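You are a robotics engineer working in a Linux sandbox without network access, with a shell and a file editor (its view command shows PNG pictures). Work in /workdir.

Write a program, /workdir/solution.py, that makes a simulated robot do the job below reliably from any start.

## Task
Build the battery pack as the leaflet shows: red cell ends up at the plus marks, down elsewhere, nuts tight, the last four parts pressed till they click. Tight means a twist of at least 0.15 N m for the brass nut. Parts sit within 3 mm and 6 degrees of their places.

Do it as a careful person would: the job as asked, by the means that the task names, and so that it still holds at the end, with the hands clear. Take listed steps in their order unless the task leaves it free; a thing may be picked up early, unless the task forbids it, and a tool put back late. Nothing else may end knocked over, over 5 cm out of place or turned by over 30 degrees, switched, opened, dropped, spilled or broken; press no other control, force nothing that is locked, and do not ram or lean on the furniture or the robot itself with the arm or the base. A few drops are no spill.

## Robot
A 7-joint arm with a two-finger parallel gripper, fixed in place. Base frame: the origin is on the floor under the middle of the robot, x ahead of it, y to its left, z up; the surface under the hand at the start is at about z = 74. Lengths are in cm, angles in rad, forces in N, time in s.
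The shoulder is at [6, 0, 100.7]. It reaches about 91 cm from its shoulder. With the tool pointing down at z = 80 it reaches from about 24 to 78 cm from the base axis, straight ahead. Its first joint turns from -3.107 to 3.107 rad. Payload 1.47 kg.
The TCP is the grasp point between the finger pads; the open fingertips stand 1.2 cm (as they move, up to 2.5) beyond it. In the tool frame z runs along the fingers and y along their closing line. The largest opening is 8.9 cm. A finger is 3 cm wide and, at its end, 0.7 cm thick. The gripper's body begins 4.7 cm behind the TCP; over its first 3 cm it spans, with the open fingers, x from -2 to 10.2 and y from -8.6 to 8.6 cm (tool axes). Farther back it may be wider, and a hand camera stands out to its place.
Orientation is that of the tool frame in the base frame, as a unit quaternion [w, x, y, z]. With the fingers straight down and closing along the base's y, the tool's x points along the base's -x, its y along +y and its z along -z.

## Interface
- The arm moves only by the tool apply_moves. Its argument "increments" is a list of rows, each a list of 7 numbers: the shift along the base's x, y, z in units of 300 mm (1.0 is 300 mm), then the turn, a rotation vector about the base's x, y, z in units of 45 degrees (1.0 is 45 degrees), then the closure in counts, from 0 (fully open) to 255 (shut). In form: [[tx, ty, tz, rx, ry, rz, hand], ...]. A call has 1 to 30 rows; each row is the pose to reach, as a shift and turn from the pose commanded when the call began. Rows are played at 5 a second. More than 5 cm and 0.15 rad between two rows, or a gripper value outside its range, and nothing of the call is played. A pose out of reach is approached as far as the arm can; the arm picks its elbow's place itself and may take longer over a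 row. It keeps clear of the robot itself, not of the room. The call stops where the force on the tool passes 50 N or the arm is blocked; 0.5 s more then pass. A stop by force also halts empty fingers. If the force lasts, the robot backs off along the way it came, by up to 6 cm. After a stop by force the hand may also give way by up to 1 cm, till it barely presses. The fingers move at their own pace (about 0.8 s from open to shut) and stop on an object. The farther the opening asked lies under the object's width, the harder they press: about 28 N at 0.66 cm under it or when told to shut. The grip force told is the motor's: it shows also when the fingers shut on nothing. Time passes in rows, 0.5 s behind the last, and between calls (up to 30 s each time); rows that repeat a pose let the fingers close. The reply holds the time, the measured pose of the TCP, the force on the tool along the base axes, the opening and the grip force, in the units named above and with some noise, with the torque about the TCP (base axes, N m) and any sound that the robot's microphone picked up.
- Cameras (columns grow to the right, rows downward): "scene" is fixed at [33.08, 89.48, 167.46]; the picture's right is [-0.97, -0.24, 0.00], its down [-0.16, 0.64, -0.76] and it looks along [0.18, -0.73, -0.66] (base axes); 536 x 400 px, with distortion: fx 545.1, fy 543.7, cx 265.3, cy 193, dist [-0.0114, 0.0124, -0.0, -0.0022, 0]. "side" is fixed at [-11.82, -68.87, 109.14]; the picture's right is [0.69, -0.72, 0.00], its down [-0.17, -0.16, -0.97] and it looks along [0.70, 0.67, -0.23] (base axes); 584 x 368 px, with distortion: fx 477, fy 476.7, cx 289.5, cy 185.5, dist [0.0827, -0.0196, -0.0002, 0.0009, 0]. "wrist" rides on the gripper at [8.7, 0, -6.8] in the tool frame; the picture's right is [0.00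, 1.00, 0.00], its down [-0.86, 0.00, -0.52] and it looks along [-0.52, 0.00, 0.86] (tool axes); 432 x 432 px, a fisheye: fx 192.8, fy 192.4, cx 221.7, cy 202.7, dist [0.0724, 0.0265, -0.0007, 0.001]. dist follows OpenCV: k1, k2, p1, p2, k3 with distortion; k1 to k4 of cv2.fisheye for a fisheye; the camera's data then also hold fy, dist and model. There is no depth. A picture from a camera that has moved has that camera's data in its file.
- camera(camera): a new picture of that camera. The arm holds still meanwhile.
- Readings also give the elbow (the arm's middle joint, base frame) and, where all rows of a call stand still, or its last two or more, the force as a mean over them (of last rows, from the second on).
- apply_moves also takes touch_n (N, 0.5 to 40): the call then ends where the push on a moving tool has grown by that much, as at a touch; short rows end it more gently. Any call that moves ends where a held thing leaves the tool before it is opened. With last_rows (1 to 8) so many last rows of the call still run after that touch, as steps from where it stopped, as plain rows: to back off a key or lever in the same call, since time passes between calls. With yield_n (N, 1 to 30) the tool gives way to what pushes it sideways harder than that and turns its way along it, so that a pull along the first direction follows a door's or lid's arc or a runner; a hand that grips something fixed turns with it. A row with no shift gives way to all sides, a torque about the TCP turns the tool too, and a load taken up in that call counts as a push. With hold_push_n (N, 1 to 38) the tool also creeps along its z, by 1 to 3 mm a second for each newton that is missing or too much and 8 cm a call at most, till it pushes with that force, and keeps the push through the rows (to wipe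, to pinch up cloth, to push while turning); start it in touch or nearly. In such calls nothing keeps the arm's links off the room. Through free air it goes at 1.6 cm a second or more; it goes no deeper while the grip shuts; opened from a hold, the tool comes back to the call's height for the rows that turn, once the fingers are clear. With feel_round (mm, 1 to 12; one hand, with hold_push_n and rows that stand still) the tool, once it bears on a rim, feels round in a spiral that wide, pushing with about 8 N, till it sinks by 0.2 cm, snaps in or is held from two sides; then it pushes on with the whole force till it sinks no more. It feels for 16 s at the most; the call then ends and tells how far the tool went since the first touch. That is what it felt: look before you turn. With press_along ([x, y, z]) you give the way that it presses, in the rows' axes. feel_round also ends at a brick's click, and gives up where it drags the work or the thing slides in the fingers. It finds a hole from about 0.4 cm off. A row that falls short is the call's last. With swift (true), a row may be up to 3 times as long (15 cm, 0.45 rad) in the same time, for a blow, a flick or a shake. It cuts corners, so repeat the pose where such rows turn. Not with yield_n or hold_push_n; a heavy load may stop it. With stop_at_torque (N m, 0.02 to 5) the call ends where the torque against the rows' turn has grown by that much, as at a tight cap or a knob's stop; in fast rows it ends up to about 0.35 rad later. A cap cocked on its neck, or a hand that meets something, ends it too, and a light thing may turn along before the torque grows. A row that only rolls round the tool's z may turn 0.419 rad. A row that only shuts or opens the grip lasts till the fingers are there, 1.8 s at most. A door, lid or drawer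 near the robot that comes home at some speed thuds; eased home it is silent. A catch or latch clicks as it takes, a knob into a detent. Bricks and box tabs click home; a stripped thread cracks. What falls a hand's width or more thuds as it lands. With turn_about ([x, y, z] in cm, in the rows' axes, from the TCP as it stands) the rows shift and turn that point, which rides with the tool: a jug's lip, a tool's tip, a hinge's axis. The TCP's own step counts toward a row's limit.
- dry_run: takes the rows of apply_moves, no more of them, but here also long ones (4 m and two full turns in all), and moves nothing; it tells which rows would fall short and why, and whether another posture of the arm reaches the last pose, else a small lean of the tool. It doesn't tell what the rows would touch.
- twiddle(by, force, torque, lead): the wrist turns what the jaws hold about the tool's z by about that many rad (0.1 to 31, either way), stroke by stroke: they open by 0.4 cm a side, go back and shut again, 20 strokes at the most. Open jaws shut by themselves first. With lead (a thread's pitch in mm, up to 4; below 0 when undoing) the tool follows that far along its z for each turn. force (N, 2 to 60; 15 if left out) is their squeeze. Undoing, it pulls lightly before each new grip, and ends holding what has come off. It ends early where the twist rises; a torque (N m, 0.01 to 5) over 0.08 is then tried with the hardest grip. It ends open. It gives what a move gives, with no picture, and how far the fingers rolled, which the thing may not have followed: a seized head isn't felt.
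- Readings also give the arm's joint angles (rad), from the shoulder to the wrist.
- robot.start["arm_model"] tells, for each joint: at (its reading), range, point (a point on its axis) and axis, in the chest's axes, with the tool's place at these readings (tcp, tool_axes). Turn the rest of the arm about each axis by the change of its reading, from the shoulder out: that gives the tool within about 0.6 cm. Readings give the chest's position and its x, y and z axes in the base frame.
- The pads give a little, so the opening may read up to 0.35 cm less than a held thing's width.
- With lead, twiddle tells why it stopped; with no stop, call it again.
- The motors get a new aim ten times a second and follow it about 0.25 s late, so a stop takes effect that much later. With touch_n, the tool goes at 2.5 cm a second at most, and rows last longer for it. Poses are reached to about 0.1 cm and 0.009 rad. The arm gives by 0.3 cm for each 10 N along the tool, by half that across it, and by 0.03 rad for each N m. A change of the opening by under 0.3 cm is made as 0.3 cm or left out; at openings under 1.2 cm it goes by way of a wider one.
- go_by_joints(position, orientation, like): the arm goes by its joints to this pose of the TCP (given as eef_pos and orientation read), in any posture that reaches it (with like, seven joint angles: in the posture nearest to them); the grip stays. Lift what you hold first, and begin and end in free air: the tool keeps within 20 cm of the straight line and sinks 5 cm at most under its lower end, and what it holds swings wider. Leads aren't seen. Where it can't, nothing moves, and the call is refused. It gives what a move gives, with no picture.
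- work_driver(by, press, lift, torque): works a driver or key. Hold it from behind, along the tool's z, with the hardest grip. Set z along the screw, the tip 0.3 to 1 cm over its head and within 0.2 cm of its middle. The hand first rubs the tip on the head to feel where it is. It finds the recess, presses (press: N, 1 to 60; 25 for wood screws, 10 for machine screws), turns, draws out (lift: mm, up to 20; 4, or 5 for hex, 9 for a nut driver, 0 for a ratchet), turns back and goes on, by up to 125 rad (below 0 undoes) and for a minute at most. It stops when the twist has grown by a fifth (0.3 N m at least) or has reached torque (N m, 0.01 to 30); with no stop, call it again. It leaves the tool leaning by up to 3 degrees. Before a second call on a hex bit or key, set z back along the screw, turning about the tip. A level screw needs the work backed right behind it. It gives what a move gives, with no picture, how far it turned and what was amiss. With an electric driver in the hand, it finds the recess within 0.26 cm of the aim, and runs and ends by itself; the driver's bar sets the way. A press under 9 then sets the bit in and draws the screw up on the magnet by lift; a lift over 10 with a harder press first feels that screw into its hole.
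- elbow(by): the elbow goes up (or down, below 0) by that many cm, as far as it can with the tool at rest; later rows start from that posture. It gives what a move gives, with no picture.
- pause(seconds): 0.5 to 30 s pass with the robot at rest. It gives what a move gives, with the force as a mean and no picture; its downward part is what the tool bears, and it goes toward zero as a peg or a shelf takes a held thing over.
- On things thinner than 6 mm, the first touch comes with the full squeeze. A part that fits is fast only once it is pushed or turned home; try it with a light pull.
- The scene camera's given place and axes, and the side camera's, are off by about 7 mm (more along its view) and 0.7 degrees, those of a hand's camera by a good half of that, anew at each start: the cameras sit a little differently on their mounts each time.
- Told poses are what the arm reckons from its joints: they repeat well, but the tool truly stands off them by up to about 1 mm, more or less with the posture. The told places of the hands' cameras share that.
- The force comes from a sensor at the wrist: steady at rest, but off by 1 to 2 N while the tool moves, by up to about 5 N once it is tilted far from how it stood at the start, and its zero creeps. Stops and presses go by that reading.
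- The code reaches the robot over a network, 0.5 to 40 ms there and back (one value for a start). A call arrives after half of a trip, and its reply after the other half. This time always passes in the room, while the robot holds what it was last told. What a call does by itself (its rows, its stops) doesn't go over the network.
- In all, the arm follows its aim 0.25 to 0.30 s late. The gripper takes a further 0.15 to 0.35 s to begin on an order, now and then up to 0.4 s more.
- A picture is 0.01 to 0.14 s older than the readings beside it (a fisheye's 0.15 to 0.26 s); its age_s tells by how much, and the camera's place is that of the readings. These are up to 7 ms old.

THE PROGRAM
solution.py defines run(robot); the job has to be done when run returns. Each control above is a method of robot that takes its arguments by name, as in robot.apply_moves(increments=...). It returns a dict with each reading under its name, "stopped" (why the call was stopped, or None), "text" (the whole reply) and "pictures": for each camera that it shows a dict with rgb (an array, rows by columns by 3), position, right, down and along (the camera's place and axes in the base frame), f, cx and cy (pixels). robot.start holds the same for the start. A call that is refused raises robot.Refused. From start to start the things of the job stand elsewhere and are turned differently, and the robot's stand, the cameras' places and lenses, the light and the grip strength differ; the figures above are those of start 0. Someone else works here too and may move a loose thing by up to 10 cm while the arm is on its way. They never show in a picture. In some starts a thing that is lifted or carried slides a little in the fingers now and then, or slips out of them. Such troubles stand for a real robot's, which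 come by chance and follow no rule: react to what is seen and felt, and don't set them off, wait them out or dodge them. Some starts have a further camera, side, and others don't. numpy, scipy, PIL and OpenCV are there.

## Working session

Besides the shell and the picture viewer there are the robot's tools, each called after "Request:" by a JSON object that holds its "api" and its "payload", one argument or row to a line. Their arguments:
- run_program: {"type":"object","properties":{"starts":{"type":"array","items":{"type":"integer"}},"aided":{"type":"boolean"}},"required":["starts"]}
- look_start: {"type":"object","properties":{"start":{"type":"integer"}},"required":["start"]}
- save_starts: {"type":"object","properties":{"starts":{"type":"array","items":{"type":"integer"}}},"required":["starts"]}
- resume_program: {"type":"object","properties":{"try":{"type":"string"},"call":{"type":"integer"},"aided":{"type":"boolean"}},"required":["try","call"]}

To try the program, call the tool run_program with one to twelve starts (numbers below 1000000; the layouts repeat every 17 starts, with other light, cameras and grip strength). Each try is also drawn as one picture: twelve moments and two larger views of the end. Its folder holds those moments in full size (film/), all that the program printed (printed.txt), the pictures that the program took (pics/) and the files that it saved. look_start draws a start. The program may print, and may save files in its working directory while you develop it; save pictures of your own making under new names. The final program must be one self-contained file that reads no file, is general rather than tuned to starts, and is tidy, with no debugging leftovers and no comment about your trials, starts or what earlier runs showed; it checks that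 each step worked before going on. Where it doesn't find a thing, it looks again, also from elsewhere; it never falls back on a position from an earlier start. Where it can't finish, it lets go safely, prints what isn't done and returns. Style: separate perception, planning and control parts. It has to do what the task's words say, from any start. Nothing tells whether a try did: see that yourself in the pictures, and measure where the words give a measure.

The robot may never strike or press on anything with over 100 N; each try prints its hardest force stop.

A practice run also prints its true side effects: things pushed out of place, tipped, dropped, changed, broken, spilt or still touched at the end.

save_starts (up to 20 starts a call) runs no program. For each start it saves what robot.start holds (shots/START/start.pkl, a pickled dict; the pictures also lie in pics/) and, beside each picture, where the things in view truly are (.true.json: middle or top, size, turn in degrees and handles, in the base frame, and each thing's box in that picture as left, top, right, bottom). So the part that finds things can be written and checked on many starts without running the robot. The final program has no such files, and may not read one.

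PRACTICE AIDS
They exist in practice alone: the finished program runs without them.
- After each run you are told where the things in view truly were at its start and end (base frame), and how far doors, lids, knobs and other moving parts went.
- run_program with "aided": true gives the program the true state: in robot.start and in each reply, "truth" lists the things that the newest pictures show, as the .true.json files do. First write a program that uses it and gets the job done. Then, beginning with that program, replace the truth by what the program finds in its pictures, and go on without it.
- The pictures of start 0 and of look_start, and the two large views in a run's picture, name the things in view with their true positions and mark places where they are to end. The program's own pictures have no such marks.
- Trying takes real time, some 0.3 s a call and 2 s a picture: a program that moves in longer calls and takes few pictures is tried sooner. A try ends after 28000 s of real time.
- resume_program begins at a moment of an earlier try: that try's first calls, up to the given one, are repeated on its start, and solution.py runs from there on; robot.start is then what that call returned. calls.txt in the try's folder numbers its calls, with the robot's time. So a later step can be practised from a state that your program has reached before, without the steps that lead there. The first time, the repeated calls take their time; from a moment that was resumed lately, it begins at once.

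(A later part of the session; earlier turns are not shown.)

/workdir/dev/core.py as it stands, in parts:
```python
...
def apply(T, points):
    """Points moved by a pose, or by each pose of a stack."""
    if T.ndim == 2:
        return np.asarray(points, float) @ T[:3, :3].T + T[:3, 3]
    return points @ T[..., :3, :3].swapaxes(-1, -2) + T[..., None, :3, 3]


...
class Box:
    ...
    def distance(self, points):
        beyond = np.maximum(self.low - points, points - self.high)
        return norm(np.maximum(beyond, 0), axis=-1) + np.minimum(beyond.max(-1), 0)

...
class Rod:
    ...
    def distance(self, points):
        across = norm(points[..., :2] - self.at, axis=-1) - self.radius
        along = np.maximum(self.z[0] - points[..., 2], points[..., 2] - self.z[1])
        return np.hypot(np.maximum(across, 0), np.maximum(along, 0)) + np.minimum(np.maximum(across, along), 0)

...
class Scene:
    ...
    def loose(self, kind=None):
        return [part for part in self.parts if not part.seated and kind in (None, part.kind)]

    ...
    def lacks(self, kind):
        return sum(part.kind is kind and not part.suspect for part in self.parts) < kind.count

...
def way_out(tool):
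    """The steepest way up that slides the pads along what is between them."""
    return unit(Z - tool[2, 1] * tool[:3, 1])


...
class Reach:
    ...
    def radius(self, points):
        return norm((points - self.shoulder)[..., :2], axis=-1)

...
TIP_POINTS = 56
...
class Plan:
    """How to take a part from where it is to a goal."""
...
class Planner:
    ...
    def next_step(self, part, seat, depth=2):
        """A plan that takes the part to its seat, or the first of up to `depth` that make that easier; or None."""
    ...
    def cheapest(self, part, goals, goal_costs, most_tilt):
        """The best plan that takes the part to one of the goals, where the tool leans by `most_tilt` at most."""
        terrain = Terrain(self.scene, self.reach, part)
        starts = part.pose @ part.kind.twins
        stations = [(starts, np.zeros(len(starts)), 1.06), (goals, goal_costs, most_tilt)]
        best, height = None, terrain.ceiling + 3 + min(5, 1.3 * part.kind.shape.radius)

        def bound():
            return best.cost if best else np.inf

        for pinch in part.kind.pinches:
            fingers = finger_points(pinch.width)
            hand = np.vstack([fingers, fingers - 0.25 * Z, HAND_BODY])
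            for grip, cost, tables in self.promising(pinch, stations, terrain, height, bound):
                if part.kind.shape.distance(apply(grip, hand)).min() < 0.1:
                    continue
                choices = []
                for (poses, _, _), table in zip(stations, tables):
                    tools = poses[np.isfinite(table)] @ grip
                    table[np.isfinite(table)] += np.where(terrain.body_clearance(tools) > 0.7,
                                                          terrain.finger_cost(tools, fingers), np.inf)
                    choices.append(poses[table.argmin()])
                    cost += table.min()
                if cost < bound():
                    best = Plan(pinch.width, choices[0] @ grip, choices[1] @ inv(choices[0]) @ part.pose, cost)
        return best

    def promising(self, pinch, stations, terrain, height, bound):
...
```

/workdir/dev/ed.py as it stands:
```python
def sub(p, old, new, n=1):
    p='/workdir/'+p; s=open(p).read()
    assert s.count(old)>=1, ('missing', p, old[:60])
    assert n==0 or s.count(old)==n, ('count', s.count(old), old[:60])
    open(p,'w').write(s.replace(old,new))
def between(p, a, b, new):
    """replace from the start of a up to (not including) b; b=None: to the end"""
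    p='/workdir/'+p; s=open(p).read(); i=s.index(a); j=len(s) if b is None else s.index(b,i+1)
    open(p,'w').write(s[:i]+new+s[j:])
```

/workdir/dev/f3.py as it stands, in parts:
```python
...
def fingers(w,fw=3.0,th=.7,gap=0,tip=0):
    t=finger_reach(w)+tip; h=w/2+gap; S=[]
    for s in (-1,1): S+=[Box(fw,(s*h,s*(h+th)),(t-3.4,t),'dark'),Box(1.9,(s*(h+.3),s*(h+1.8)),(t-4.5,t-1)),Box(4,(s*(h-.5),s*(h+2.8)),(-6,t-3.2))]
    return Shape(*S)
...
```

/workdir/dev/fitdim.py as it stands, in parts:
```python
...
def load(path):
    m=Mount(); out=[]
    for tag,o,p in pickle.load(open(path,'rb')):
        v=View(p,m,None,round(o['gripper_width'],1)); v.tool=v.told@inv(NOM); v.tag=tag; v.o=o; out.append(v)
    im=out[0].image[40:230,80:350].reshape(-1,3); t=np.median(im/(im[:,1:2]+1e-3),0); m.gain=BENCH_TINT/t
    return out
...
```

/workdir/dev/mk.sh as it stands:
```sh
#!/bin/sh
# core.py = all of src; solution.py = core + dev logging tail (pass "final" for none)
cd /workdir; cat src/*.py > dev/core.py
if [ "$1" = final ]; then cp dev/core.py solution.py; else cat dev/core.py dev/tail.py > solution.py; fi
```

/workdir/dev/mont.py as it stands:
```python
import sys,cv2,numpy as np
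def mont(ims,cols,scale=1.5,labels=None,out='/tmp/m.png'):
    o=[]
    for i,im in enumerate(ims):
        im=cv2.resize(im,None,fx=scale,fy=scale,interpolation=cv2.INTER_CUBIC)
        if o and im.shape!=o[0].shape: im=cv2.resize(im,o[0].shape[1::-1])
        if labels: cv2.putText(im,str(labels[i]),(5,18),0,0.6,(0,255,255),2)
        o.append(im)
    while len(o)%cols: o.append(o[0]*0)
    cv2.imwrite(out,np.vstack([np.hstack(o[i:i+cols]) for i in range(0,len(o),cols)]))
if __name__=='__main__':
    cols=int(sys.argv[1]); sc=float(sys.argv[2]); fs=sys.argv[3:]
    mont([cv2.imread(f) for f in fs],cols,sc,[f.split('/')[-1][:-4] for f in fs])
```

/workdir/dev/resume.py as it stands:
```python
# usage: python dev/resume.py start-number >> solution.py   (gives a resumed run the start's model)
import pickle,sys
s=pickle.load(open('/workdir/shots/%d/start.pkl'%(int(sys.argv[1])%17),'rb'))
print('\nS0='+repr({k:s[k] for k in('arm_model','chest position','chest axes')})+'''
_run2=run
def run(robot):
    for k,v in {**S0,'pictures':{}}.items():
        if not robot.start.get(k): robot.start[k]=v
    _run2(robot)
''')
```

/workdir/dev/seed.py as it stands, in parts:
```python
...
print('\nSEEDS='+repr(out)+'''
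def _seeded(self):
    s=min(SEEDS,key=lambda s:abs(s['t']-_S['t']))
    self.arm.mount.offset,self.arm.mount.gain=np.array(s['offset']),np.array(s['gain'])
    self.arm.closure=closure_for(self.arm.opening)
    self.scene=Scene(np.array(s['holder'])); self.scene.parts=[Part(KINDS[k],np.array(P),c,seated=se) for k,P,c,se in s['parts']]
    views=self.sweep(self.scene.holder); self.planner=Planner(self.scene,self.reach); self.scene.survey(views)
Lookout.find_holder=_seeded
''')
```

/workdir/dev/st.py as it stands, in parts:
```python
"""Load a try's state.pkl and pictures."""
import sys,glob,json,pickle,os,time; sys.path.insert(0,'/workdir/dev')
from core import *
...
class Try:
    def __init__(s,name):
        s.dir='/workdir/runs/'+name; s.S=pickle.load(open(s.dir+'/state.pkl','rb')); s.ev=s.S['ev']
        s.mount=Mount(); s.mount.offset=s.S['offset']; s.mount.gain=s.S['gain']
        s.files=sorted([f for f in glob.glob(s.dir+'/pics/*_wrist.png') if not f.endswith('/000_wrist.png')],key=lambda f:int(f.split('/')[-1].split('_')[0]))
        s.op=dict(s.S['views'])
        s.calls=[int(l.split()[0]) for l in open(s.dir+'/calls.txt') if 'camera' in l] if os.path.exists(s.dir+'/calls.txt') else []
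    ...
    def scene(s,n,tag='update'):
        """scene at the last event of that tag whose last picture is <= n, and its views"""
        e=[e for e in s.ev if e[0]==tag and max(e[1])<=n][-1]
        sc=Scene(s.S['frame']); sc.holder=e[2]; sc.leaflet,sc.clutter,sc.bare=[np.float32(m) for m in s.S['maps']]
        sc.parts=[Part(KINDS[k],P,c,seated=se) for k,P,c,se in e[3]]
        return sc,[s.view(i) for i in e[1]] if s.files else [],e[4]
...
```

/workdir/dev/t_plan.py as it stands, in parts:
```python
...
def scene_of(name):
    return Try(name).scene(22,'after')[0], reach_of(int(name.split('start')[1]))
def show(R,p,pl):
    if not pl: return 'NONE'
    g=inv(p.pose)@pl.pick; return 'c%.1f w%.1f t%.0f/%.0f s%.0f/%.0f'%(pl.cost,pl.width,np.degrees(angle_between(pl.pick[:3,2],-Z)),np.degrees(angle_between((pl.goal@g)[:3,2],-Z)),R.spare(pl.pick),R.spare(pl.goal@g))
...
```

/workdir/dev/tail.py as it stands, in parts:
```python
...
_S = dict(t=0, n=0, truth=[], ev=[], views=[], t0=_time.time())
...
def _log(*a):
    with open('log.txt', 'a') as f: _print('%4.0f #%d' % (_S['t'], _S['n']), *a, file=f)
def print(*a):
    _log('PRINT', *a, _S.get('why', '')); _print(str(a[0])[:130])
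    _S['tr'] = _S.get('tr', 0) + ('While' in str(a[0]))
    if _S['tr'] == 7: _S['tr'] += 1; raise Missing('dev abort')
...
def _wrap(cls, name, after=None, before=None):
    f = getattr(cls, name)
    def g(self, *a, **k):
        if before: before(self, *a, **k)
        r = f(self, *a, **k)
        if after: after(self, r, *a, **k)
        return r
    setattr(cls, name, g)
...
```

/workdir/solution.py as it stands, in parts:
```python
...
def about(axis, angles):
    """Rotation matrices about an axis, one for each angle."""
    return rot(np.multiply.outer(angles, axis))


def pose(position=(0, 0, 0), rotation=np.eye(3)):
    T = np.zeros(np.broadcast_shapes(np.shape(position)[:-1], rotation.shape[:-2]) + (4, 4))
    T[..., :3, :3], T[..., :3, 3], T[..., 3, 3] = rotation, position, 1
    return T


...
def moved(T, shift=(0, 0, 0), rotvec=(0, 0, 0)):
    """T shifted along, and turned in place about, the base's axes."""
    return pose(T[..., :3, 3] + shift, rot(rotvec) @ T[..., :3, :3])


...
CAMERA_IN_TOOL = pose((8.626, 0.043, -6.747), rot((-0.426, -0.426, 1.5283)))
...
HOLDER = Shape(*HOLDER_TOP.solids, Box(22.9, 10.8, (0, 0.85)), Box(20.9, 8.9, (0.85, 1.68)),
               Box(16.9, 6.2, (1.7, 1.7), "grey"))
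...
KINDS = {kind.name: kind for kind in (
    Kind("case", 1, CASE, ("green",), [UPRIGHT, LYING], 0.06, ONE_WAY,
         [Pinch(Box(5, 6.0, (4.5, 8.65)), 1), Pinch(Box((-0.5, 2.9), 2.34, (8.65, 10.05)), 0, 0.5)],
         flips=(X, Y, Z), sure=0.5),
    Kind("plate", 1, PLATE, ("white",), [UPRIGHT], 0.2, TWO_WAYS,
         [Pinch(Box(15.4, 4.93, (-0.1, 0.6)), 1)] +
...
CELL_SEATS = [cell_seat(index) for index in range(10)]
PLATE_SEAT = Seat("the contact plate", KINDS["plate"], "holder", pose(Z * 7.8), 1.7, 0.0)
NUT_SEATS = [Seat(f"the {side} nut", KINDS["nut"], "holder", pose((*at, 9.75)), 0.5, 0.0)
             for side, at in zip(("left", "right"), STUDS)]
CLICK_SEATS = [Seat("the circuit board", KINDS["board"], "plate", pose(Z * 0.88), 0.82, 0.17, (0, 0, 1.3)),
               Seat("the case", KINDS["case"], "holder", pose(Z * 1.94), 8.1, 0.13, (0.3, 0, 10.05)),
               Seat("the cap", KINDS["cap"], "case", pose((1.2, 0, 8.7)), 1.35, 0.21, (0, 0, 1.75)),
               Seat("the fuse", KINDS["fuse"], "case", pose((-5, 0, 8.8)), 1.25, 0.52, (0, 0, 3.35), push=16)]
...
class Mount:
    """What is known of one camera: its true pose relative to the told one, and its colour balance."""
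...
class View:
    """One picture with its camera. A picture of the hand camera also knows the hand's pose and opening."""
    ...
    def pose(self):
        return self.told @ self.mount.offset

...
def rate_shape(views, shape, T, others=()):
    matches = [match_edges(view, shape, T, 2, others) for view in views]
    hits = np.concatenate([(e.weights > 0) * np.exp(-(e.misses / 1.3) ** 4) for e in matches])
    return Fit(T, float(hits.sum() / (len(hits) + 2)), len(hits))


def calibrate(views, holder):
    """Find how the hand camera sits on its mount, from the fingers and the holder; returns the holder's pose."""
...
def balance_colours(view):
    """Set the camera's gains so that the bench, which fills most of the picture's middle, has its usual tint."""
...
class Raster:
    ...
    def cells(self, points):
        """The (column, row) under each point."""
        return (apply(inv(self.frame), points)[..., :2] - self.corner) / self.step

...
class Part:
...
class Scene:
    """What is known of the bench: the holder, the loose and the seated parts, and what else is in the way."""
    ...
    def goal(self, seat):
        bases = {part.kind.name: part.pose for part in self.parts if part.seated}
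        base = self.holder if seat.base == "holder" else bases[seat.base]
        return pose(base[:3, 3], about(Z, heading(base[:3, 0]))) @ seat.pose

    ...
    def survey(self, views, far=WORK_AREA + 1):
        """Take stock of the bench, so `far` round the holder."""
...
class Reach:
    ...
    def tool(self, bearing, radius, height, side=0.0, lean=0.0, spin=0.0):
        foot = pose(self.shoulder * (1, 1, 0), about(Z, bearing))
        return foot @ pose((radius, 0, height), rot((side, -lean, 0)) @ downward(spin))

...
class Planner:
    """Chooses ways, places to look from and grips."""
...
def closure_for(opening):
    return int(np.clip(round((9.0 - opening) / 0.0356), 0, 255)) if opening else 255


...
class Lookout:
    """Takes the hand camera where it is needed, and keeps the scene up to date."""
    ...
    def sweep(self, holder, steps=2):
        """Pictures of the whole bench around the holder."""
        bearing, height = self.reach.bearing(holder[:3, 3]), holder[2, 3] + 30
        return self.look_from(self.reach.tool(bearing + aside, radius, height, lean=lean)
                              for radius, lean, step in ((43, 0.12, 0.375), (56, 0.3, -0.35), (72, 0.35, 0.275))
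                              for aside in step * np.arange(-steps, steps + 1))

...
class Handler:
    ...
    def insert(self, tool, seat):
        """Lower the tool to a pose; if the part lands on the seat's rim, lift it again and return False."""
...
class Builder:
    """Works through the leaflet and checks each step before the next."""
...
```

View /tmp/m.png

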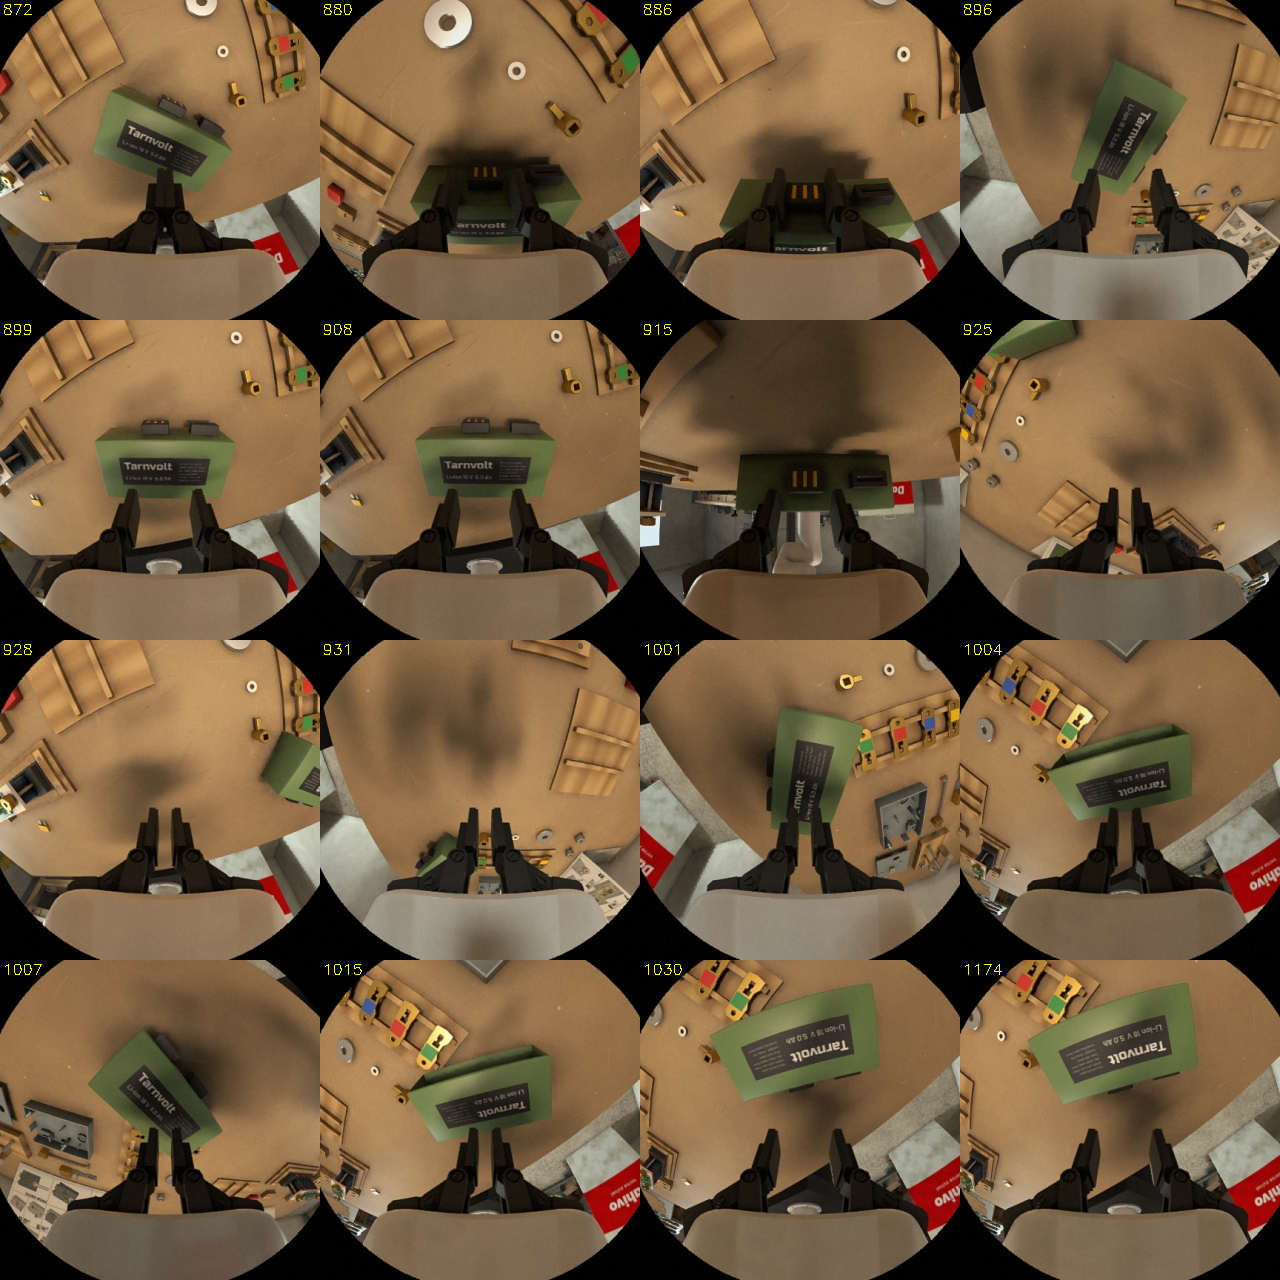

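```bash
cd /workdir && cat > dev/seed2.py <<'E'
"""seed2.py try x y yawdeg time -> prints a seed (calibration from the try's first pictures; cells..board seated)"""
import sys; sys.path.insert(0,'/workdir/dev')
from st import *
name,x,y,yaw,tm=sys.argv[1:]
d='/workdir/runs/'+name
fs=sorted([f for f in glob.glob(d+'/pics/*_wrist.png') if '/000_' not in f],key=lambda f:int(f.split('/')[-1].split('_')[0]))
m=Mount()
def view(f,op=8.87):
    p=json.load(open(f[:-4]+'.json')); p['rgb']=cv2.imread(f)[...,::-1]
    v=View(p,m,opening=op); v.tool=v.told@inv(CAMERA_IN_TOOL); return v
vs=[view(f) for f in fs[:21]]
balance_colours(vs[16])
H=calibrate(vs[1:],pose((float(x),float(y),74),about(Z,np.radians(float(yaw)))))
print(H[:3,3],rate_shape(vs[16:],HOLDER,H).score,file=sys.stderr)
sc=Scene(H)
for s in (*CELL_SEATS,PLATE_SEAT,*NUT_SEATS,CLICK_SEATS[0]):
    sc.parts.append(Part(s.kind,moved(sc.goal(s),-Z*0.62*(s.kind.name=='nut')),seated=True))
out=[dict(t=float(tm),offset=m.offset.tolist(),gain=m.gain.tolist(),holder=H.tolist(),parts=[(p.kind.name,p.pose.tolist(),1.0,True) for p in sc.parts])]
print('\nSEEDS='+repr(out)+'''
def _seeded(self):
    s=SEEDS[0]
    self.arm.mount.offset,self.arm.mount.gain=np.array(s['offset']),np.array(s['gain'])
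    self.arm.closure=closure_for(self.arm.opening)
    self.scene=Scene(np.array(s['holder'])); self.scene.parts=[Part(KINDS[k],np.array(P),c,seated=se) for k,P,c,se in s['parts']]
    views=self.sweep(self.scene.holder, 3); self.planner=Planner(self.scene,self.reach); self.scene.survey(views, 55)
Lookout.find_holder=_seeded
''')
E
python dev/seed2.py 056_start191 57.6 13.0 -90 2168 > dev/seed191.py && cat > dev/e32.py <<'E'

_S['tr'] = 4
Builder.steps = lambda self: [('case', functools.partial(self.click_in, CLICK_SEATS[1]))]
def _pl(self, r, changes, **o):
    if o: _log('   play', len(changes), changes[-1][:3], o, str(r)[:70], self.tool[:3, 3], self.tool[:3, 2], 'F', self.force, 'J', self.joints)
def _pb(self, changes, **o):
    if o: _log('   from', self.tool[:3, 3], 'F', self.force, 'J', self.joints)
_wrap(Arm, 'play', _pl, _pb)
E
sh dev/mk.sh && cat dev/seed191.py dev/e32.py >> solution.py && python dev/resume.py 191 >> solution.py
```

```text
[57.59 12.95 74.03] 0.8764500380937166
```

Request:
{"api": "resume_program", "payload": {
  "try": "056_start191",
  "call": 1018,
  "aided": true
}}

```text
start 191: the program ran to its end; ended at 2408 s after 129 calls; force stops 0; side effects: none; picture: runs/057_start191/film.png
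truly, at the start (base frame, cm): battery cell middle [38.9, 35.4, 77.2], turned 83.0 degrees; battery cell middle [59.0, 30.2, 77.8], turned 90.0 degrees; battery cell middle [63.4, 30.2, 77.8], turned 90.0 degrees; battery cell middle [58.9, 34.6, 77.8], turned 90.0 degrees; battery cell middle [59.3, 43.5, 77.2], turned 53.0 degrees; battery cell middle [72.2, 30.2, 77.8], turned 90.0 degrees; battery cell middle [72.1, 34.6, 77.8], turned 90.0 degrees; battery cell middle [37.3, 19.5, 77.2], turned -90.0 degrees; battery cell middle [67.8, 30.2, 77.8], turned 90.0 degrees; battery cell middle [63.3, 34.6, 77.8], turned 90.0 degrees; contact plate middle [71.6, -0.7, 76.1], turned 172.0 degrees; brass nut middle [70.1, 24.4, 74.7], turned 137.0 degrees; brass nut middle [72.2, 18.7, 74.7], turned 96.0 degrees; circuit board middle [71.5, 17.0, 75.8], turned -1.0 degrees; pack case middle [50.9, -19.2, 77.0], turned 40.0 degrees; blade fuse middle [47.0, 18.9, 74.4], turned -117.0 degrees
truly, at the end (base frame, cm): battery cell middle [56.2, 13.0, 78.5], turned 66.0 degrees; battery cell middle [58.9, 15.4, 78.5], turned 145.0 degrees; battery cell middle [58.8, 17.7, 78.5], turned 83.0 degrees; battery cell middle [56.3, 15.4, 78.5], turned 73.0 degrees; battery cell middle [56.3, 8.3, 78.5], turned -43.0 degrees; battery cell middle [56.2, 17.7, 78.5], turned 87.0 degrees; battery cell middle [56.2, 10.7, 78.5], turned 84.0 degrees; battery cell middle [58.8, 13.0, 78.5], turned -35.0 degrees; battery cell middle [58.8, 10.6, 78.5], turned 163.0 degrees; battery cell middle [58.9, 8.3, 78.5], turned 139.0 degrees; contact plate middle [57.6, 13.0, 82.6], turned -90.0 degrees; brass nut middle [57.5, 19.6, 83.1], turned 78.0 degrees; brass nut middle [57.5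, 6.4, 83.1], turned 96.0 degrees; circuit board middle [57.6, 13.0, 83.3], turned -89.0 degrees; pack case middle [42.2, -40.3, 77.3], turned 58.0 degrees; blade fuse middle [47.0, 18.9, 74.4], turned -117.0 degrees
While placing the case: the fingers did not get hold of the case
While placing the case: the fingers did not get hold of the case
While placing the case: the fingers did not get hold of the case
Stopped: dev abort. Not done: case.
```

```bash
cd /workdir && cut -c1-290 runs/057_start191/log.txt
```

```text
2200 #8   unwound [0.11 0.21 1.29] [1.23 0.07 0.07]
2241 #21 survey cell100 cell100 cell100 cell100 cell100 cell100 cell100 cell100 cell100 cell100 plat100 nut100 nut100 boar100 cap97 case97 fuse91 holder [57.59 12.95 74.03] real 1368
2284 #24   seen case [ 42.03 -40.19  77.22] t94 err[-0.07  0.01 -0.08] dt-1 s0.92
2284 #24 STAGE case c5.9 w3.4 tilt 42/52 to [ 46.39 -15.84  74.04] real 1392
2296 #24    from [ 37.26 -35.68  88.31] F [-0.4  1.3 -0.2] J [ 1.23  0.09 -2.    2.5   1.81  0.19 -1.9 ]
2300 #24    play 17 [ 0.03  0.01 -8.43] {'touch_n': 4} stopped in row 17: the force on the tool changed by as much as was ask [ 37.28 -35.63  80.79] [ 0.56 -0.36 -0.75] F [-0.1  0.6  0.1] J [ 1.66 -0.24 -2.51  2.36  2.52  0.14 -2.82]
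2300 #24   nohold 3.4 4.48 126 [ 37.28 -35.63  80.79]
2301 #24 PRINT While placing the case: the fingers did not get hold of the case 
2311 #24   unwound [ 1.27 -0.15 -2.06] [-0.76  0.08 -0.09]
2342 #30   seen case [ 42.07 -40.23  77.24] t94 err[-0.03 -0.03 -0.06] dt-1 s0.90
2342 #30 STAGE case c8.9 w3.4 tilt 42/52 to [ 46.39 -15.84  74.04] real 1423
2352 #30    from [ 37.22 -35.7   88.18] F [-0.1  0.6  0.1] J [-1.06 -0.04  0.29  2.49  1.85  0.14 -2.  ]
2356 #30    play 17 [ 0.09 -0.03 -8.32] {'touch_n': 4} stopped in row 17: the force on the tool changed by as much as was ask [ 37.36 -35.84  80.83] [ 0.56 -0.36 -0.75] F [-0.6  0.8  0.2] J [-1.02  0.19  0.19  2.4   2.36  0.21 -2.58]
2356 #30   nohold 3.4 4.48 126 [ 37.36 -35.84  80.83]
2357 #30 PRINT While placing the case: the fingers did not get hold of the case 
2391 #36   seen case [ 42.13 -40.31  77.23] t94 err[-0.07 -0.01 -0.07] dt-1 s0.92
2391 #36 STAGE case c11.9 w3.4 tilt 42/52 to [ 46.39 -15.84  74.04] real 1451
2401 #36    from [ 37.38 -35.79  88.35] F [-0.3  0.4 -0.2] J [-1.25 -0.04  0.48  2.49  1.81  0.15 -1.95]
2405 #36    play 17 [-0.03 -0.04 -8.49] {'touch_n': 4} stopped in row 17: the force on the tool changed by as much as was ask [ 37.27 -35.87  80.77] [ 0.56 -0.36 -0.75] F [-0.6  0.8  0.2] J [-1.25  0.21  0.41  2.38  2.4   0.18 -2.68]
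2405 #36   nohold 3.4 4.48 126 [ 37.27 -35.87  80.77]
2406 #36 PRINT While placing the case: the fingers did not get hold of the case 
2406 #36 PRINT Stopped: dev abort. Not done: case. 
2408 #36 END real 1458
```

```bash
cd /workdir && cp dev/core.py dev/core_v1.py && python - <<'E'
import sys; sys.path.insert(0,'dev')
from ed import sub
p='src/45_grasp.py'
sub(p,"""                if cost < bound():
                    best = Plan(pinch.width, choices[0] @ grip, choices[1] @ inv(choices[0]) @ part.pose, cost)
        return best
""","""                if cost < bound() and not self.scrapes(part, choices[0] @ grip, fingers[:TIP_POINTS]):
                    best = Plan(pinch.width, choices[0] @ grip, choices[1] @ inv(choices[0]) @ part.pose, cost)
        return best

    def scrapes(self, part, tool, tips):
        \"\"\"Whether the fingertips would strike the part on their way down; each failed grip widens the margin.\"\"\"
        way = inv(part.pose) @ moved(tool, np.outer(np.arange(0.5, 4.5, 0.5), way_out(tool)))
        return part.kind.shape.distance(apply(way, tips + 0.1 * Z * min(len(self.scene.bumps), 3))).min() < 0.08
""")
E
sh dev/mk.sh; cat dev/t_plan.py; cat dev/t_stuck.py; ls runs/*/state.pkl | wc -l; ls -d runs/049* runs/050* runs/040*
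```

```text
import sys; sys.path.insert(0,'/workdir/dev')
from st import *
def scene_of(name):
    return Try(name).scene(22,'after')[0], reach_of(int(name.split('start')[1]))
def show(R,p,pl):
    if not pl: return 'NONE'
    g=inv(p.pose)@pl.pick; return 'c%.1f w%.1f t%.0f/%.0f s%.0f/%.0f'%(pl.cost,pl.width,np.degrees(angle_between(pl.pick[:3,2],-Z)),np.degrees(angle_between((pl.goal@g)[:3,2],-Z)),R.spare(pl.pick),R.spare(pl.goal@g))
if __name__=='__main__':
  for s in sys.argv[1:]:
    sc,R=scene_of(s); P=Planner(sc,R); out=[]; t0=time.time()
    for seat in CELL_SEATS+[PLATE_SEAT]+NUT_SEATS+CLICK_SEATS:
        c=[p for p in sc.loose(seat.kind) if seat.kind.name!='cell' or p.pose[2,2]*seat.pose[2,2]>0]
        if seat.base=='case' and sc.lacks(KINDS['case']): continue
        if not c: out.append(seat.kind.name+' MISSING'); continue
        p=min(c,key=lambda p:R.radius(p.middle)); o=seat.kind.name+' '
        for k in range(4):
            pl=P.next_step(p,seat)
            if not pl or pl.seat: break
            o+='stage '+show(R,p,pl)+' > '; p.pose=pl.goal
        if k or not pl or pl.cost>1.8: out.append(o+show(R,p,pl))
        p.pose=sc.goal(seat); p.seated=True
    print(s,'%.0fs'%(time.time()-t0),'; '.join(out))
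import sys; sys.path.insert(0,'/workdir/dev')
from st import *
SE=dict(plate=PLATE_SEAT,nut=NUT_SEATS[1],board=CLICK_SEATS[0],cap=CLICK_SEATS[2],case=CLICK_SEATS[1],fuse=CLICK_SEATS[3])
for arg in sys.argv[1:]:
    name,n,k=arg.split(':'); t=Try(name); sc,_,truth=t.scene(int(n),'after')
    p=min(sc.loose(KINDS[k]),key=lambda p:norm(p.middle-sc.holder[:3,3])); pl=Planner(sc,reach_of(int(name.split('start')[1])))
    for i in range(3):
        t0=time.time(); plan=pl.next_step(p,SE[k]); s='%s %s'%(arg,p)
        if plan:
            g=inv(p.pose)@plan.pick
            s+=' -> %s c%.1f w%.2f tilt %.0f/%.0f goal t%.0f %s closing %s tip %s'%('seat' if plan.seat else 'stage',plan.cost,plan.width,np.degrees(angle_between(plan.pick[:3,2],-Z)),np.degrees(angle_between((plan.goal@g)[:3,2],-Z)),np.degrees(angle_between(plan.goal[:3,2],Z)),plan.goal[:3,3],plan.pick[:3,1],apply(plan.pick,Z*finger_reach(plan.width))-p.middle)
            sc.bumps.append(apply(plan.pick, finger_points(plan.width)[:TIP_POINTS]))
        print(s,'%.0fs'%(time.time()-t0),flush=True)
        if not plan: break
86
runs/040_start120
runs/040_start121
runs/040_start123
runs/040_start126
runs/040_start128
runs/040_start130
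runs/040_start131
runs/040_start132
runs/040_start133
runs/040_start134
runs/040_start86
runs/040_start94
runs/049_start120
runs/049_start126
runs/049_start136
runs/049_start140
runs/049_start141
runs/049_start142
runs/049_start144
runs/049_start146
runs/049_start148
runs/049_start150
runs/049_start151
runs/049_start152
runs/050_start154
runs/050_start156
runs/050_start157
runs/050_start160
runs/050_start162
runs/050_start164
runs/050_start166
runs/050_start172
```

```bash
cd /workdir && cat > dev/t_scrape.py <<'E'
import sys; sys.path.insert(0,'/workdir/dev')
from st import *
from t_plan import show, scene_of
sc0=Planner.scrapes; ch=Planner.cheapest; hit=[0]; n=[0]
def scr(self,*a):
    r=sc0(self,*a); hit[0]+=r; return r
def cheapest(self,part,*a):
    hit[0]=0; Planner.scrapes=scr; new=ch(self,part,*a); n[0]+=1
    if hit[0]:
        Planner.scrapes=lambda *a:False; old=ch(self,part,*a)
        if not new or abs(new.cost-old.cost)>1e-6: print('  DIFF',part,show(self.reach,part,old),'->',show(self.reach,part,new),flush=True)
    return new
Planner.cheapest=cheapest
for s in sys.argv[1:]:
    sc,R=scene_of(s); P=Planner(sc,R); n[0]=0; bad=[]
    for seat in CELL_SEATS+[PLATE_SEAT]+NUT_SEATS+CLICK_SEATS:
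        c=[p for p in sc.loose(seat.kind) if seat.kind.name!='cell' or p.pose[2,2]*seat.pose[2,2]>0]
        if not c or seat.base=='case' and sc.lacks(KINDS['case']): continue
        p=min(c,key=lambda p:R.radius(p.middle))
        for k in range(4):
            pl=P.next_step(p,seat)
            if not pl or pl.seat: break
            p.pose=pl.goal
        if not pl: bad.append(seat.name)
        p.pose=sc.goal(seat); p.seated=True
    print(s,int(s.split('start')[1])%17,n[0],bad,flush=True)
E
L=$(python - <<'E'
import glob,re
d={}
for f in sorted(glob.glob('runs/*/state.pkl')):
    n=f.split('/')[1]; r,s=map(int,re.findall(r'\d+',n))
    if r in(35,37,40,49,50) and s not in (140,73): d[s%17]=n
print(' '.join(d[k] for k in sorted(d)))
E
); echo $L; export OMP_NUM_THREADS=1 OPENBLAS_NUM_THREADS=1; (python dev/t_stuck.py 057_start191:24:case; ) ; echo $L | xargs -n 1 -P 2 python dev/t_scrape.py
```

```text
049_start136 050_start154 050_start172 050_start156 050_start157 049_start141 049_start142 050_start160 049_start144 050_start162 049_start146 050_start164 049_start148 050_start166 049_start150 049_start151 049_start152
057_start191:24:case case[ 42.03 -40.19  77.22] t94 s0.92 -> stage c6.3 w3.40 tilt 42/52 goal t0 [ 46.39 -15.84  74.04] closing [-0.55 -0.84 -0.  ] tip [-3.56  3.76 -1.42] 2s
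057_start191:24:case case[ 42.03 -40.19  77.22] t94 s0.92 -> stage c6.5 w3.40 tilt 42/52 goal t0 [ 46.39 -15.84  74.04] closing [-0.55 -0.84 -0.  ] tip [-3.65  3.82 -0.92] 1s
057_start191:24:case case[ 42.03 -40.19  77.22] t94 s0.92 -> stage c8.1 w3.40 tilt 42/52 goal t0 [ 46.39 -15.84  74.04] closing [-0.55 -0.84 -0.  ] tip [-3.67  3.83 -0.51] 2s
050_start154 1 45 []
050_start172 2 41 []
050_start156 3 29 []
049_start136 0 43 []
049_start141 5 29 []
049_start142 6 41 []
050_start160 7 23 []
050_start157 4 44 ['the right nut']
049_start144 8 34 []
050_start162 9 57 []
049_start146 10 45 []
050_start164 11 31 []
049_start148 12 17 []
Still running in the background as job /tmp/bash_jobs.1000/a18b8523f7ea (pid 3144).
```

```bash
cd /workdir && tail -6 /tmp/bash_jobs.1000/a18b8523f7ea/stdout; grep -c DIFF /tmp/bash_jobs.1000/a18b8523f7ea/stdout; sh dev/mk.sh && cat dev/seed191.py dev/e32.py >> solution.py && python dev/resume.py 191 >> solution.py
```

```text
050_start164 11 31 []
049_start148 12 17 []
050_start166 13 38 []
049_start150 14 43 []
049_start151 15 23 []
049_start152 16 41 []
0
```

Request:
{"api": "resume_program", "payload": {
  "try": "056_start191",
  "call": 1018,
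  "aided": true
}}

```text
start 191: the program ran to its end; ended at 2654 s after 258 calls; force stops 0; side effects: none; picture: runs/058_start191/film.png
truly, at the start (base frame, cm): battery cell middle [38.9, 35.4, 77.2], turned 83.0 degrees; battery cell middle [59.0, 30.2, 77.8], turned 90.0 degrees; battery cell middle [63.4, 30.2, 77.8], turned 90.0 degrees; battery cell middle [58.9, 34.6, 77.8], turned 90.0 degrees; battery cell middle [59.3, 43.5, 77.2], turned 53.0 degrees; battery cell middle [72.2, 30.2, 77.8], turned 90.0 degrees; battery cell middle [72.1, 34.6, 77.8], turned 90.0 degrees; battery cell middle [37.3, 19.5, 77.2], turned -90.0 degrees; battery cell middle [67.8, 30.2, 77.8], turned 90.0 degrees; battery cell middle [63.3, 34.6, 77.8], turned 90.0 degrees; contact plate middle [71.6, -0.7, 76.1], turned 172.0 degrees; brass nut middle [70.1, 24.4, 74.7], turned 137.0 degrees; brass nut middle [72.2, 18.7, 74.7], turned 96.0 degrees; circuit board middle [71.5, 17.0, 75.8], turned -1.0 degrees; pack case middle [50.9, -19.2, 77.0], turned 40.0 degrees; blade fuse middle [47.0, 18.9, 74.4], turned -117.0 degrees
truly, at the end (base frame, cm): battery cell middle [56.3, 13.0, 78.5], turned 66.0 degrees; battery cell middle [58.9, 17.7, 78.5], turned 83.0 degrees; battery cell middle [56.3, 15.4, 78.5], turned 73.0 degrees; battery cell middle [56.3, 8.3, 78.5], turned -43.0 degrees; battery cell middle [56.3, 17.7, 78.5], turned 87.0 degrees; battery cell middle [56.3, 10.7, 78.5], turned 84.0 degrees; contact plate middle [57.6, 13.0, 82.6], turned -90.0 degrees; brass nut middle [57.6, 19.6, 83.1], turned 78.0 degrees; brass nut middle [57.6, 6.4, 83.1], turned 96.0 degrees; circuit board middle [57.6, 13.0, 83.3],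 turned -89.0 degrees; pack case middle [57.6, 13.0, 81.0], turned -90.0 degrees; blade fuse middle [47.0, 18.9, 74.4], turned -117.0 degrees; terminal guard middle [72.3, 3.6, 74.9], turned -91.0 degrees; cell holder middle [57.6, 13.0, 79.2], turned -90.0 degrees; slotted block middle [69.6, 10.0, 74.8], turned -90.0 degrees; drilled block middle [63.3, 32.3, 75.2], turned -90.0 degrees
While placing the case: stopped in row 5: the held thing left the tool; the commanded pose is now the measured one
The battery pack is built.
```

```bash
cd /workdir && grep -v -E '  (from|play) ' runs/058_start191/log.txt | cut -c1-230; grep -E '  (play) ' runs/058_start191/log.txt | head -5 | cut -c1-260
```

```text
2199 #8   unwound [0.12 0.23 1.29] [1.22 0.08 0.09]
2239 #21 survey cell100 cell100 cell100 cell100 cell100 cell100 cell100 cell100 cell100 cell100 plat100 nut100 nut100 boar100 cap97 case97 fuse90 holder [57.59 12.95 74.03] real 66
2287 #24   seen case [ 42.04 -40.19  77.23] t94 err[-0.06  0.01 -0.07] dt-1 s0.93
2287 #24 STAGE case c6.3 w3.4 tilt 42/52 to [ 46.19 -16.24  74.04] real 98
2338 #26   unwound [ 1.85 -0.14 -2.15] [-0.34  0.08 -0.02]
2354 #29   seen case [ 46.24 -16.25  79.04] t0 err[-0.06 -0.05  0.04] dt0 s0.81
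2368 #32   seen case [ 46.24 -16.24  79.04] t0 err[-0.06 -0.04  0.04] dt0 s0.84
2368 #32 transfer case c0.4 w6.0 tilt 0/0 to [57.59 12.95 76.1 ] real 151
2384 #33   EVENT None stopped in row 5: the held thing left the tool; the commanded pose is now the measured one [ 46.36 -16.07  97.06] [0.3 0.3 0.2] 0.0
2384 #33   nohold 6.0 0.0 255 [ 46.36 -16.07  97.06]
2387 #33 PRINT While placing the case: stopped in row 5: the held thing left the tool; the commanded pose is now the measured one 
2400 #36   NEW case [ 51.48 -18.7   77.01] t90 err[-0.02  0.    0.01] dt0 s0.94
2417 #39   seen case [ 51.45 -18.72  77.01] t90 err[-0.05 -0.02  0.01] dt0 s0.86
2417 #39 STAGE case c7.1 w3.4 tilt 0/0 to [ 42.2  -14.59  77.02] real 197
2484 #44   seen case [ 46.81 -16.48  77.01] t90 err[-0.09 -0.08  0.01] dt0 s0.90
2499 #47   seen case [ 46.81 -16.47  77.01] t90 err[-0.09 -0.07  0.01] dt0 s0.86
2499 #47 STAGE case c4.9 w3.4 tilt 38/53 to [ 46.19 -16.25  74.04] real 247
2528 #49   hand d[ 0.09 -0.    0.27 -0.01  0.02  0.  ] t1 err[-0.07  0.07 -0.08] dt-2 w 3.4
2551 #52   seen case [ 46.24 -16.38  79.04] t0 err[-0.06 -0.08  0.04] dt0 s0.82
2564 #55   seen case [ 46.22 -16.4   79.04] t0 err[-0.08 -0.1   0.04] dt0 s0.82
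2564 #55 transfer case c0.4 w6.0 tilt 0/0 to [57.59 12.95 76.1 ] real 289
2600 #57   in probes 1  [-0.03 -0.02  0.02] [0.1 0.5 0.1]
2615 #60   seen case [57.57 12.93 81.03] t0 err[-0.03 -0.07 -0.07] dt0 s0.84
2632 #60   EVENT snap None [57.56 12.65 88.44] [ 0.9  1.  30. ] 0.0
2634 #60   press True
2650 #63   seen case [57.55 12.94 80.91] t0 err[-0.05 -0.06 -0.09] dt0 s0.80
2650 #63 PRINT The battery pack is built. 
2654 #63 END real 356
2303 #24    play 17 [ 0.    0.   -8.27] {'touch_n': 4} None [ 37.08 -35.55  80.06] [ 0.56 -0.36 -0.75] F [-0.2  0.6  0.2] J [ 1.67 -0.26 -2.52  2.36  2.56  0.15 -2.89]
2306 #25    play 10 [ 0.03 -0.01 -2.47] {'touch_n': 4} None [ 37.13 -35.56  77.59] [ 0.56 -0.36 -0.75] F [-0.2  0.6 -0.1] J [ 1.79 -0.32 -2.67  2.35  2.63  0.21 -2.97]
2322 #25    play 19 [-0.03  0.02 -9.35] {'touch_n': 4} None [ 47.45 -15.46  88.84] [-0.74  0.3  -0.61] F [ 1.5 -0.3 -0.6] J [ 2.35 -0.94 -2.43  1.18 -0.32  2.11  0.33]
2325 #26    play 3 [-0.03 -0.04 -1.11] {'touch_n': 4} None [ 47.38 -15.55  87.75] [-0.74  0.3  -0.61] F [ 1.4  0.1 -0.5] J [ 2.35 -0.95 -2.43  1.19 -0.33  2.09  0.33]
2329 #26    play 15 [ 0.    0.02 -2.21] {'touch_n': 4} stopped in row 15: the force on the tool changed by as much as was ask [ 47.48 -15.45  85.68] [-0.74  0.3  -0.6 ] F [1.5 0.  1.1] J [ 2.37 -0.97 -2.46  1.19 -0.33  2.05  0.32]
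```

```bash
cd /workdir && sh dev/mk.sh
```

```text
(no output)
```

Request:
{"api": "run_program", "payload": {
  "starts": [182,193],
  "aided": true
}}

```text
start 182: the program ran to its end; ended at 2023 s after 952 calls; force stops 0; side effects: none; picture: runs/059_start182/film.png
truly, at the start (base frame, cm): battery cell middle [30.1, 13.3, 77.2], turned 171.0 degrees; battery cell middle [56.7, 17.3, 77.8], turned 90.0 degrees; battery cell middle [61.9, 10.8, 77.2], turned 66.0 degrees; battery cell middle [56.7, 21.7, 77.8], turned 90.0 degrees; battery cell middle [61.4, 26.1, 77.2], turned 79.0 degrees; battery cell middle [73.5, 4.7, 77.2], turned -81.0 degrees; battery cell middle [69.9, 21.7, 77.8], turned 90.0 degrees; battery cell middle [46.0, 0.5, 77.2], turned -141.0 degrees; battery cell middle [65.5, 17.3, 77.8], turned 90.0 degrees; battery cell middle [61.1, 21.7, 77.8], turned 90.0 degrees; contact plate middle [64.0, -19.9, 76.3], turned -99.0 degrees; brass nut middle [70.0, 9.1, 74.7], turned 82.0 degrees; brass nut middle [66.6, 0.6, 74.7], turned 73.0 degrees; circuit board middle [71.7, -24.0, 76.2], turned 77.0 degrees; pack case middle [53.1, -28.6, 79.0], turned -93.0 degrees; blade fuse middle [64.9, 36.1, 74.4], turned -46.0 degrees
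truly, at the end (base frame, cm): battery cell middle [56.3, -6.7, 78.5], turned 101.0 degrees; battery cell middle [58.9, 0.4, 78.5], turned 146.0 degrees; battery cell middle [58.9, -2.0, 78.5], turned -32.0 degrees; battery cell middle [56.3, 0.3, 78.5], turned 81.0 degrees; battery cell middle [56.3, -2.0, 78.5], turned 55.0 degrees; battery cell middle [58.9, -6.7, 78.5], turned 163.0 degrees; battery cell middle [56.3, -4.4, 78.5], turned 68.0 degrees; battery cell middle [58.9, 2.7, 78.5], turned 153.0 degrees; battery cell middle [58.9, -4.3, 78.5], turned -11.0 degrees; battery cell middle [56.3, 2.7, 78.5], turned 4.0 degrees; contact plate middle [57.7, -2.0, 82.6], turned -90.0 degrees; brass nut middle [57.6, -8.6, 83.1], turned 159.0 degrees; brass nut middle [57.6, 4.6, 83.1], turned 46.0 degrees; circuit board middle [57.7, -2.0, 83.3], turned 90.0 degrees; pack case middle [57.6, -2.0, 81.0], turned -90.0 degrees; blade fuse middle [57.6, 2.9, 86.4], turned -90.0 degrees
The battery pack is built.

start 193: the program ran to its end; ended at 2041 s after 986 calls; force stops 0; side effects: none; picture: runs/059_start193/film.png
truly, at the start (base frame, cm): battery cell middle [38.1, 7.3, 77.2], turned -162.0 degrees; battery cell middle [57.6, 12.5, 77.8], turned 94.0 degrees; battery cell middle [63.7, 9.6, 77.2], turned 88.0 degrees; battery cell middle [57.2, 16.9, 77.8], turned 94.0 degrees; battery cell middle [77.9, 23.8, 77.2], turned -147.0 degrees; battery cell middle [70.7, 13.5, 77.8], turned 94.0 degrees; battery cell middle [70.4, 17.9, 77.8], turned 94.0 degrees; battery cell middle [37.4, -4.6, 77.2], turned 104.0 degrees; battery cell middle [66.4, 13.2, 77.8], turned 94.0 degrees; battery cell middle [61.1, 20.5, 77.2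], turned -7.0 degrees; contact plate middle [69.7, -23.3, 75.7], turned 145.0 degrees; brass nut middle [66.1, 4.8, 74.7], turned 52.0 degrees; brass nut middle [65.1, -0.7, 74.7], turned 104.0 degrees; circuit board middle [72.1, -11.7, 76.1], turned 173.0 degrees; pack case middle [39.9, -23.5, 77.0], turned -102.0 degrees; blade fuse middle [43.9, -0.5, 74.4], turned -127.0 degrees
truly, at the end (base frame, cm): battery cell middle [58.8, -11.7, 78.5], turned -107.0 degrees; battery cell middle [58.9, -4.7, 78.5], turned 23.0 degrees; battery cell middle [58.9, -2.3, 78.5], turned 17.0 degrees; battery cell middle [56.2, -4.7, 78.5], turned 80.0 degrees; battery cell middle [56.3, -11.7, 78.5], turned -44.0 degrees; battery cell middle [56.3, -2.3, 78.5], turned 93.0 degrees; battery cell middle [56.3, -9.4, 78.5], turned 65.0 degrees; battery cell middle [58.8, -7.0, 78.5], turned 10.0 degrees; battery cell middle [58.9, -9.4, 78.5], turned -9.0 degrees; battery cell middle [56.3, -7.0, 78.5], turned -35.0 degrees; contact plate middle [57.6, -7.0, 82.6], turned 90.0 degrees; brass nut middle [57.6, -13.6, 83.1], turned -29.0 degrees; brass nut middle [57.6, -0.4, 83.1], turned 33.0 degrees; circuit board middle [57.6, -7.0, 83.3], turned 91.0 degrees; pack case middle [57.6, -7.0, 81.0], turned -90.0 degrees; blade fuse middle [57.6, -2.0, 86.4], turned -90.0 degrees
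While placing the fuse: the fuse has moved
The battery pack is built.
```

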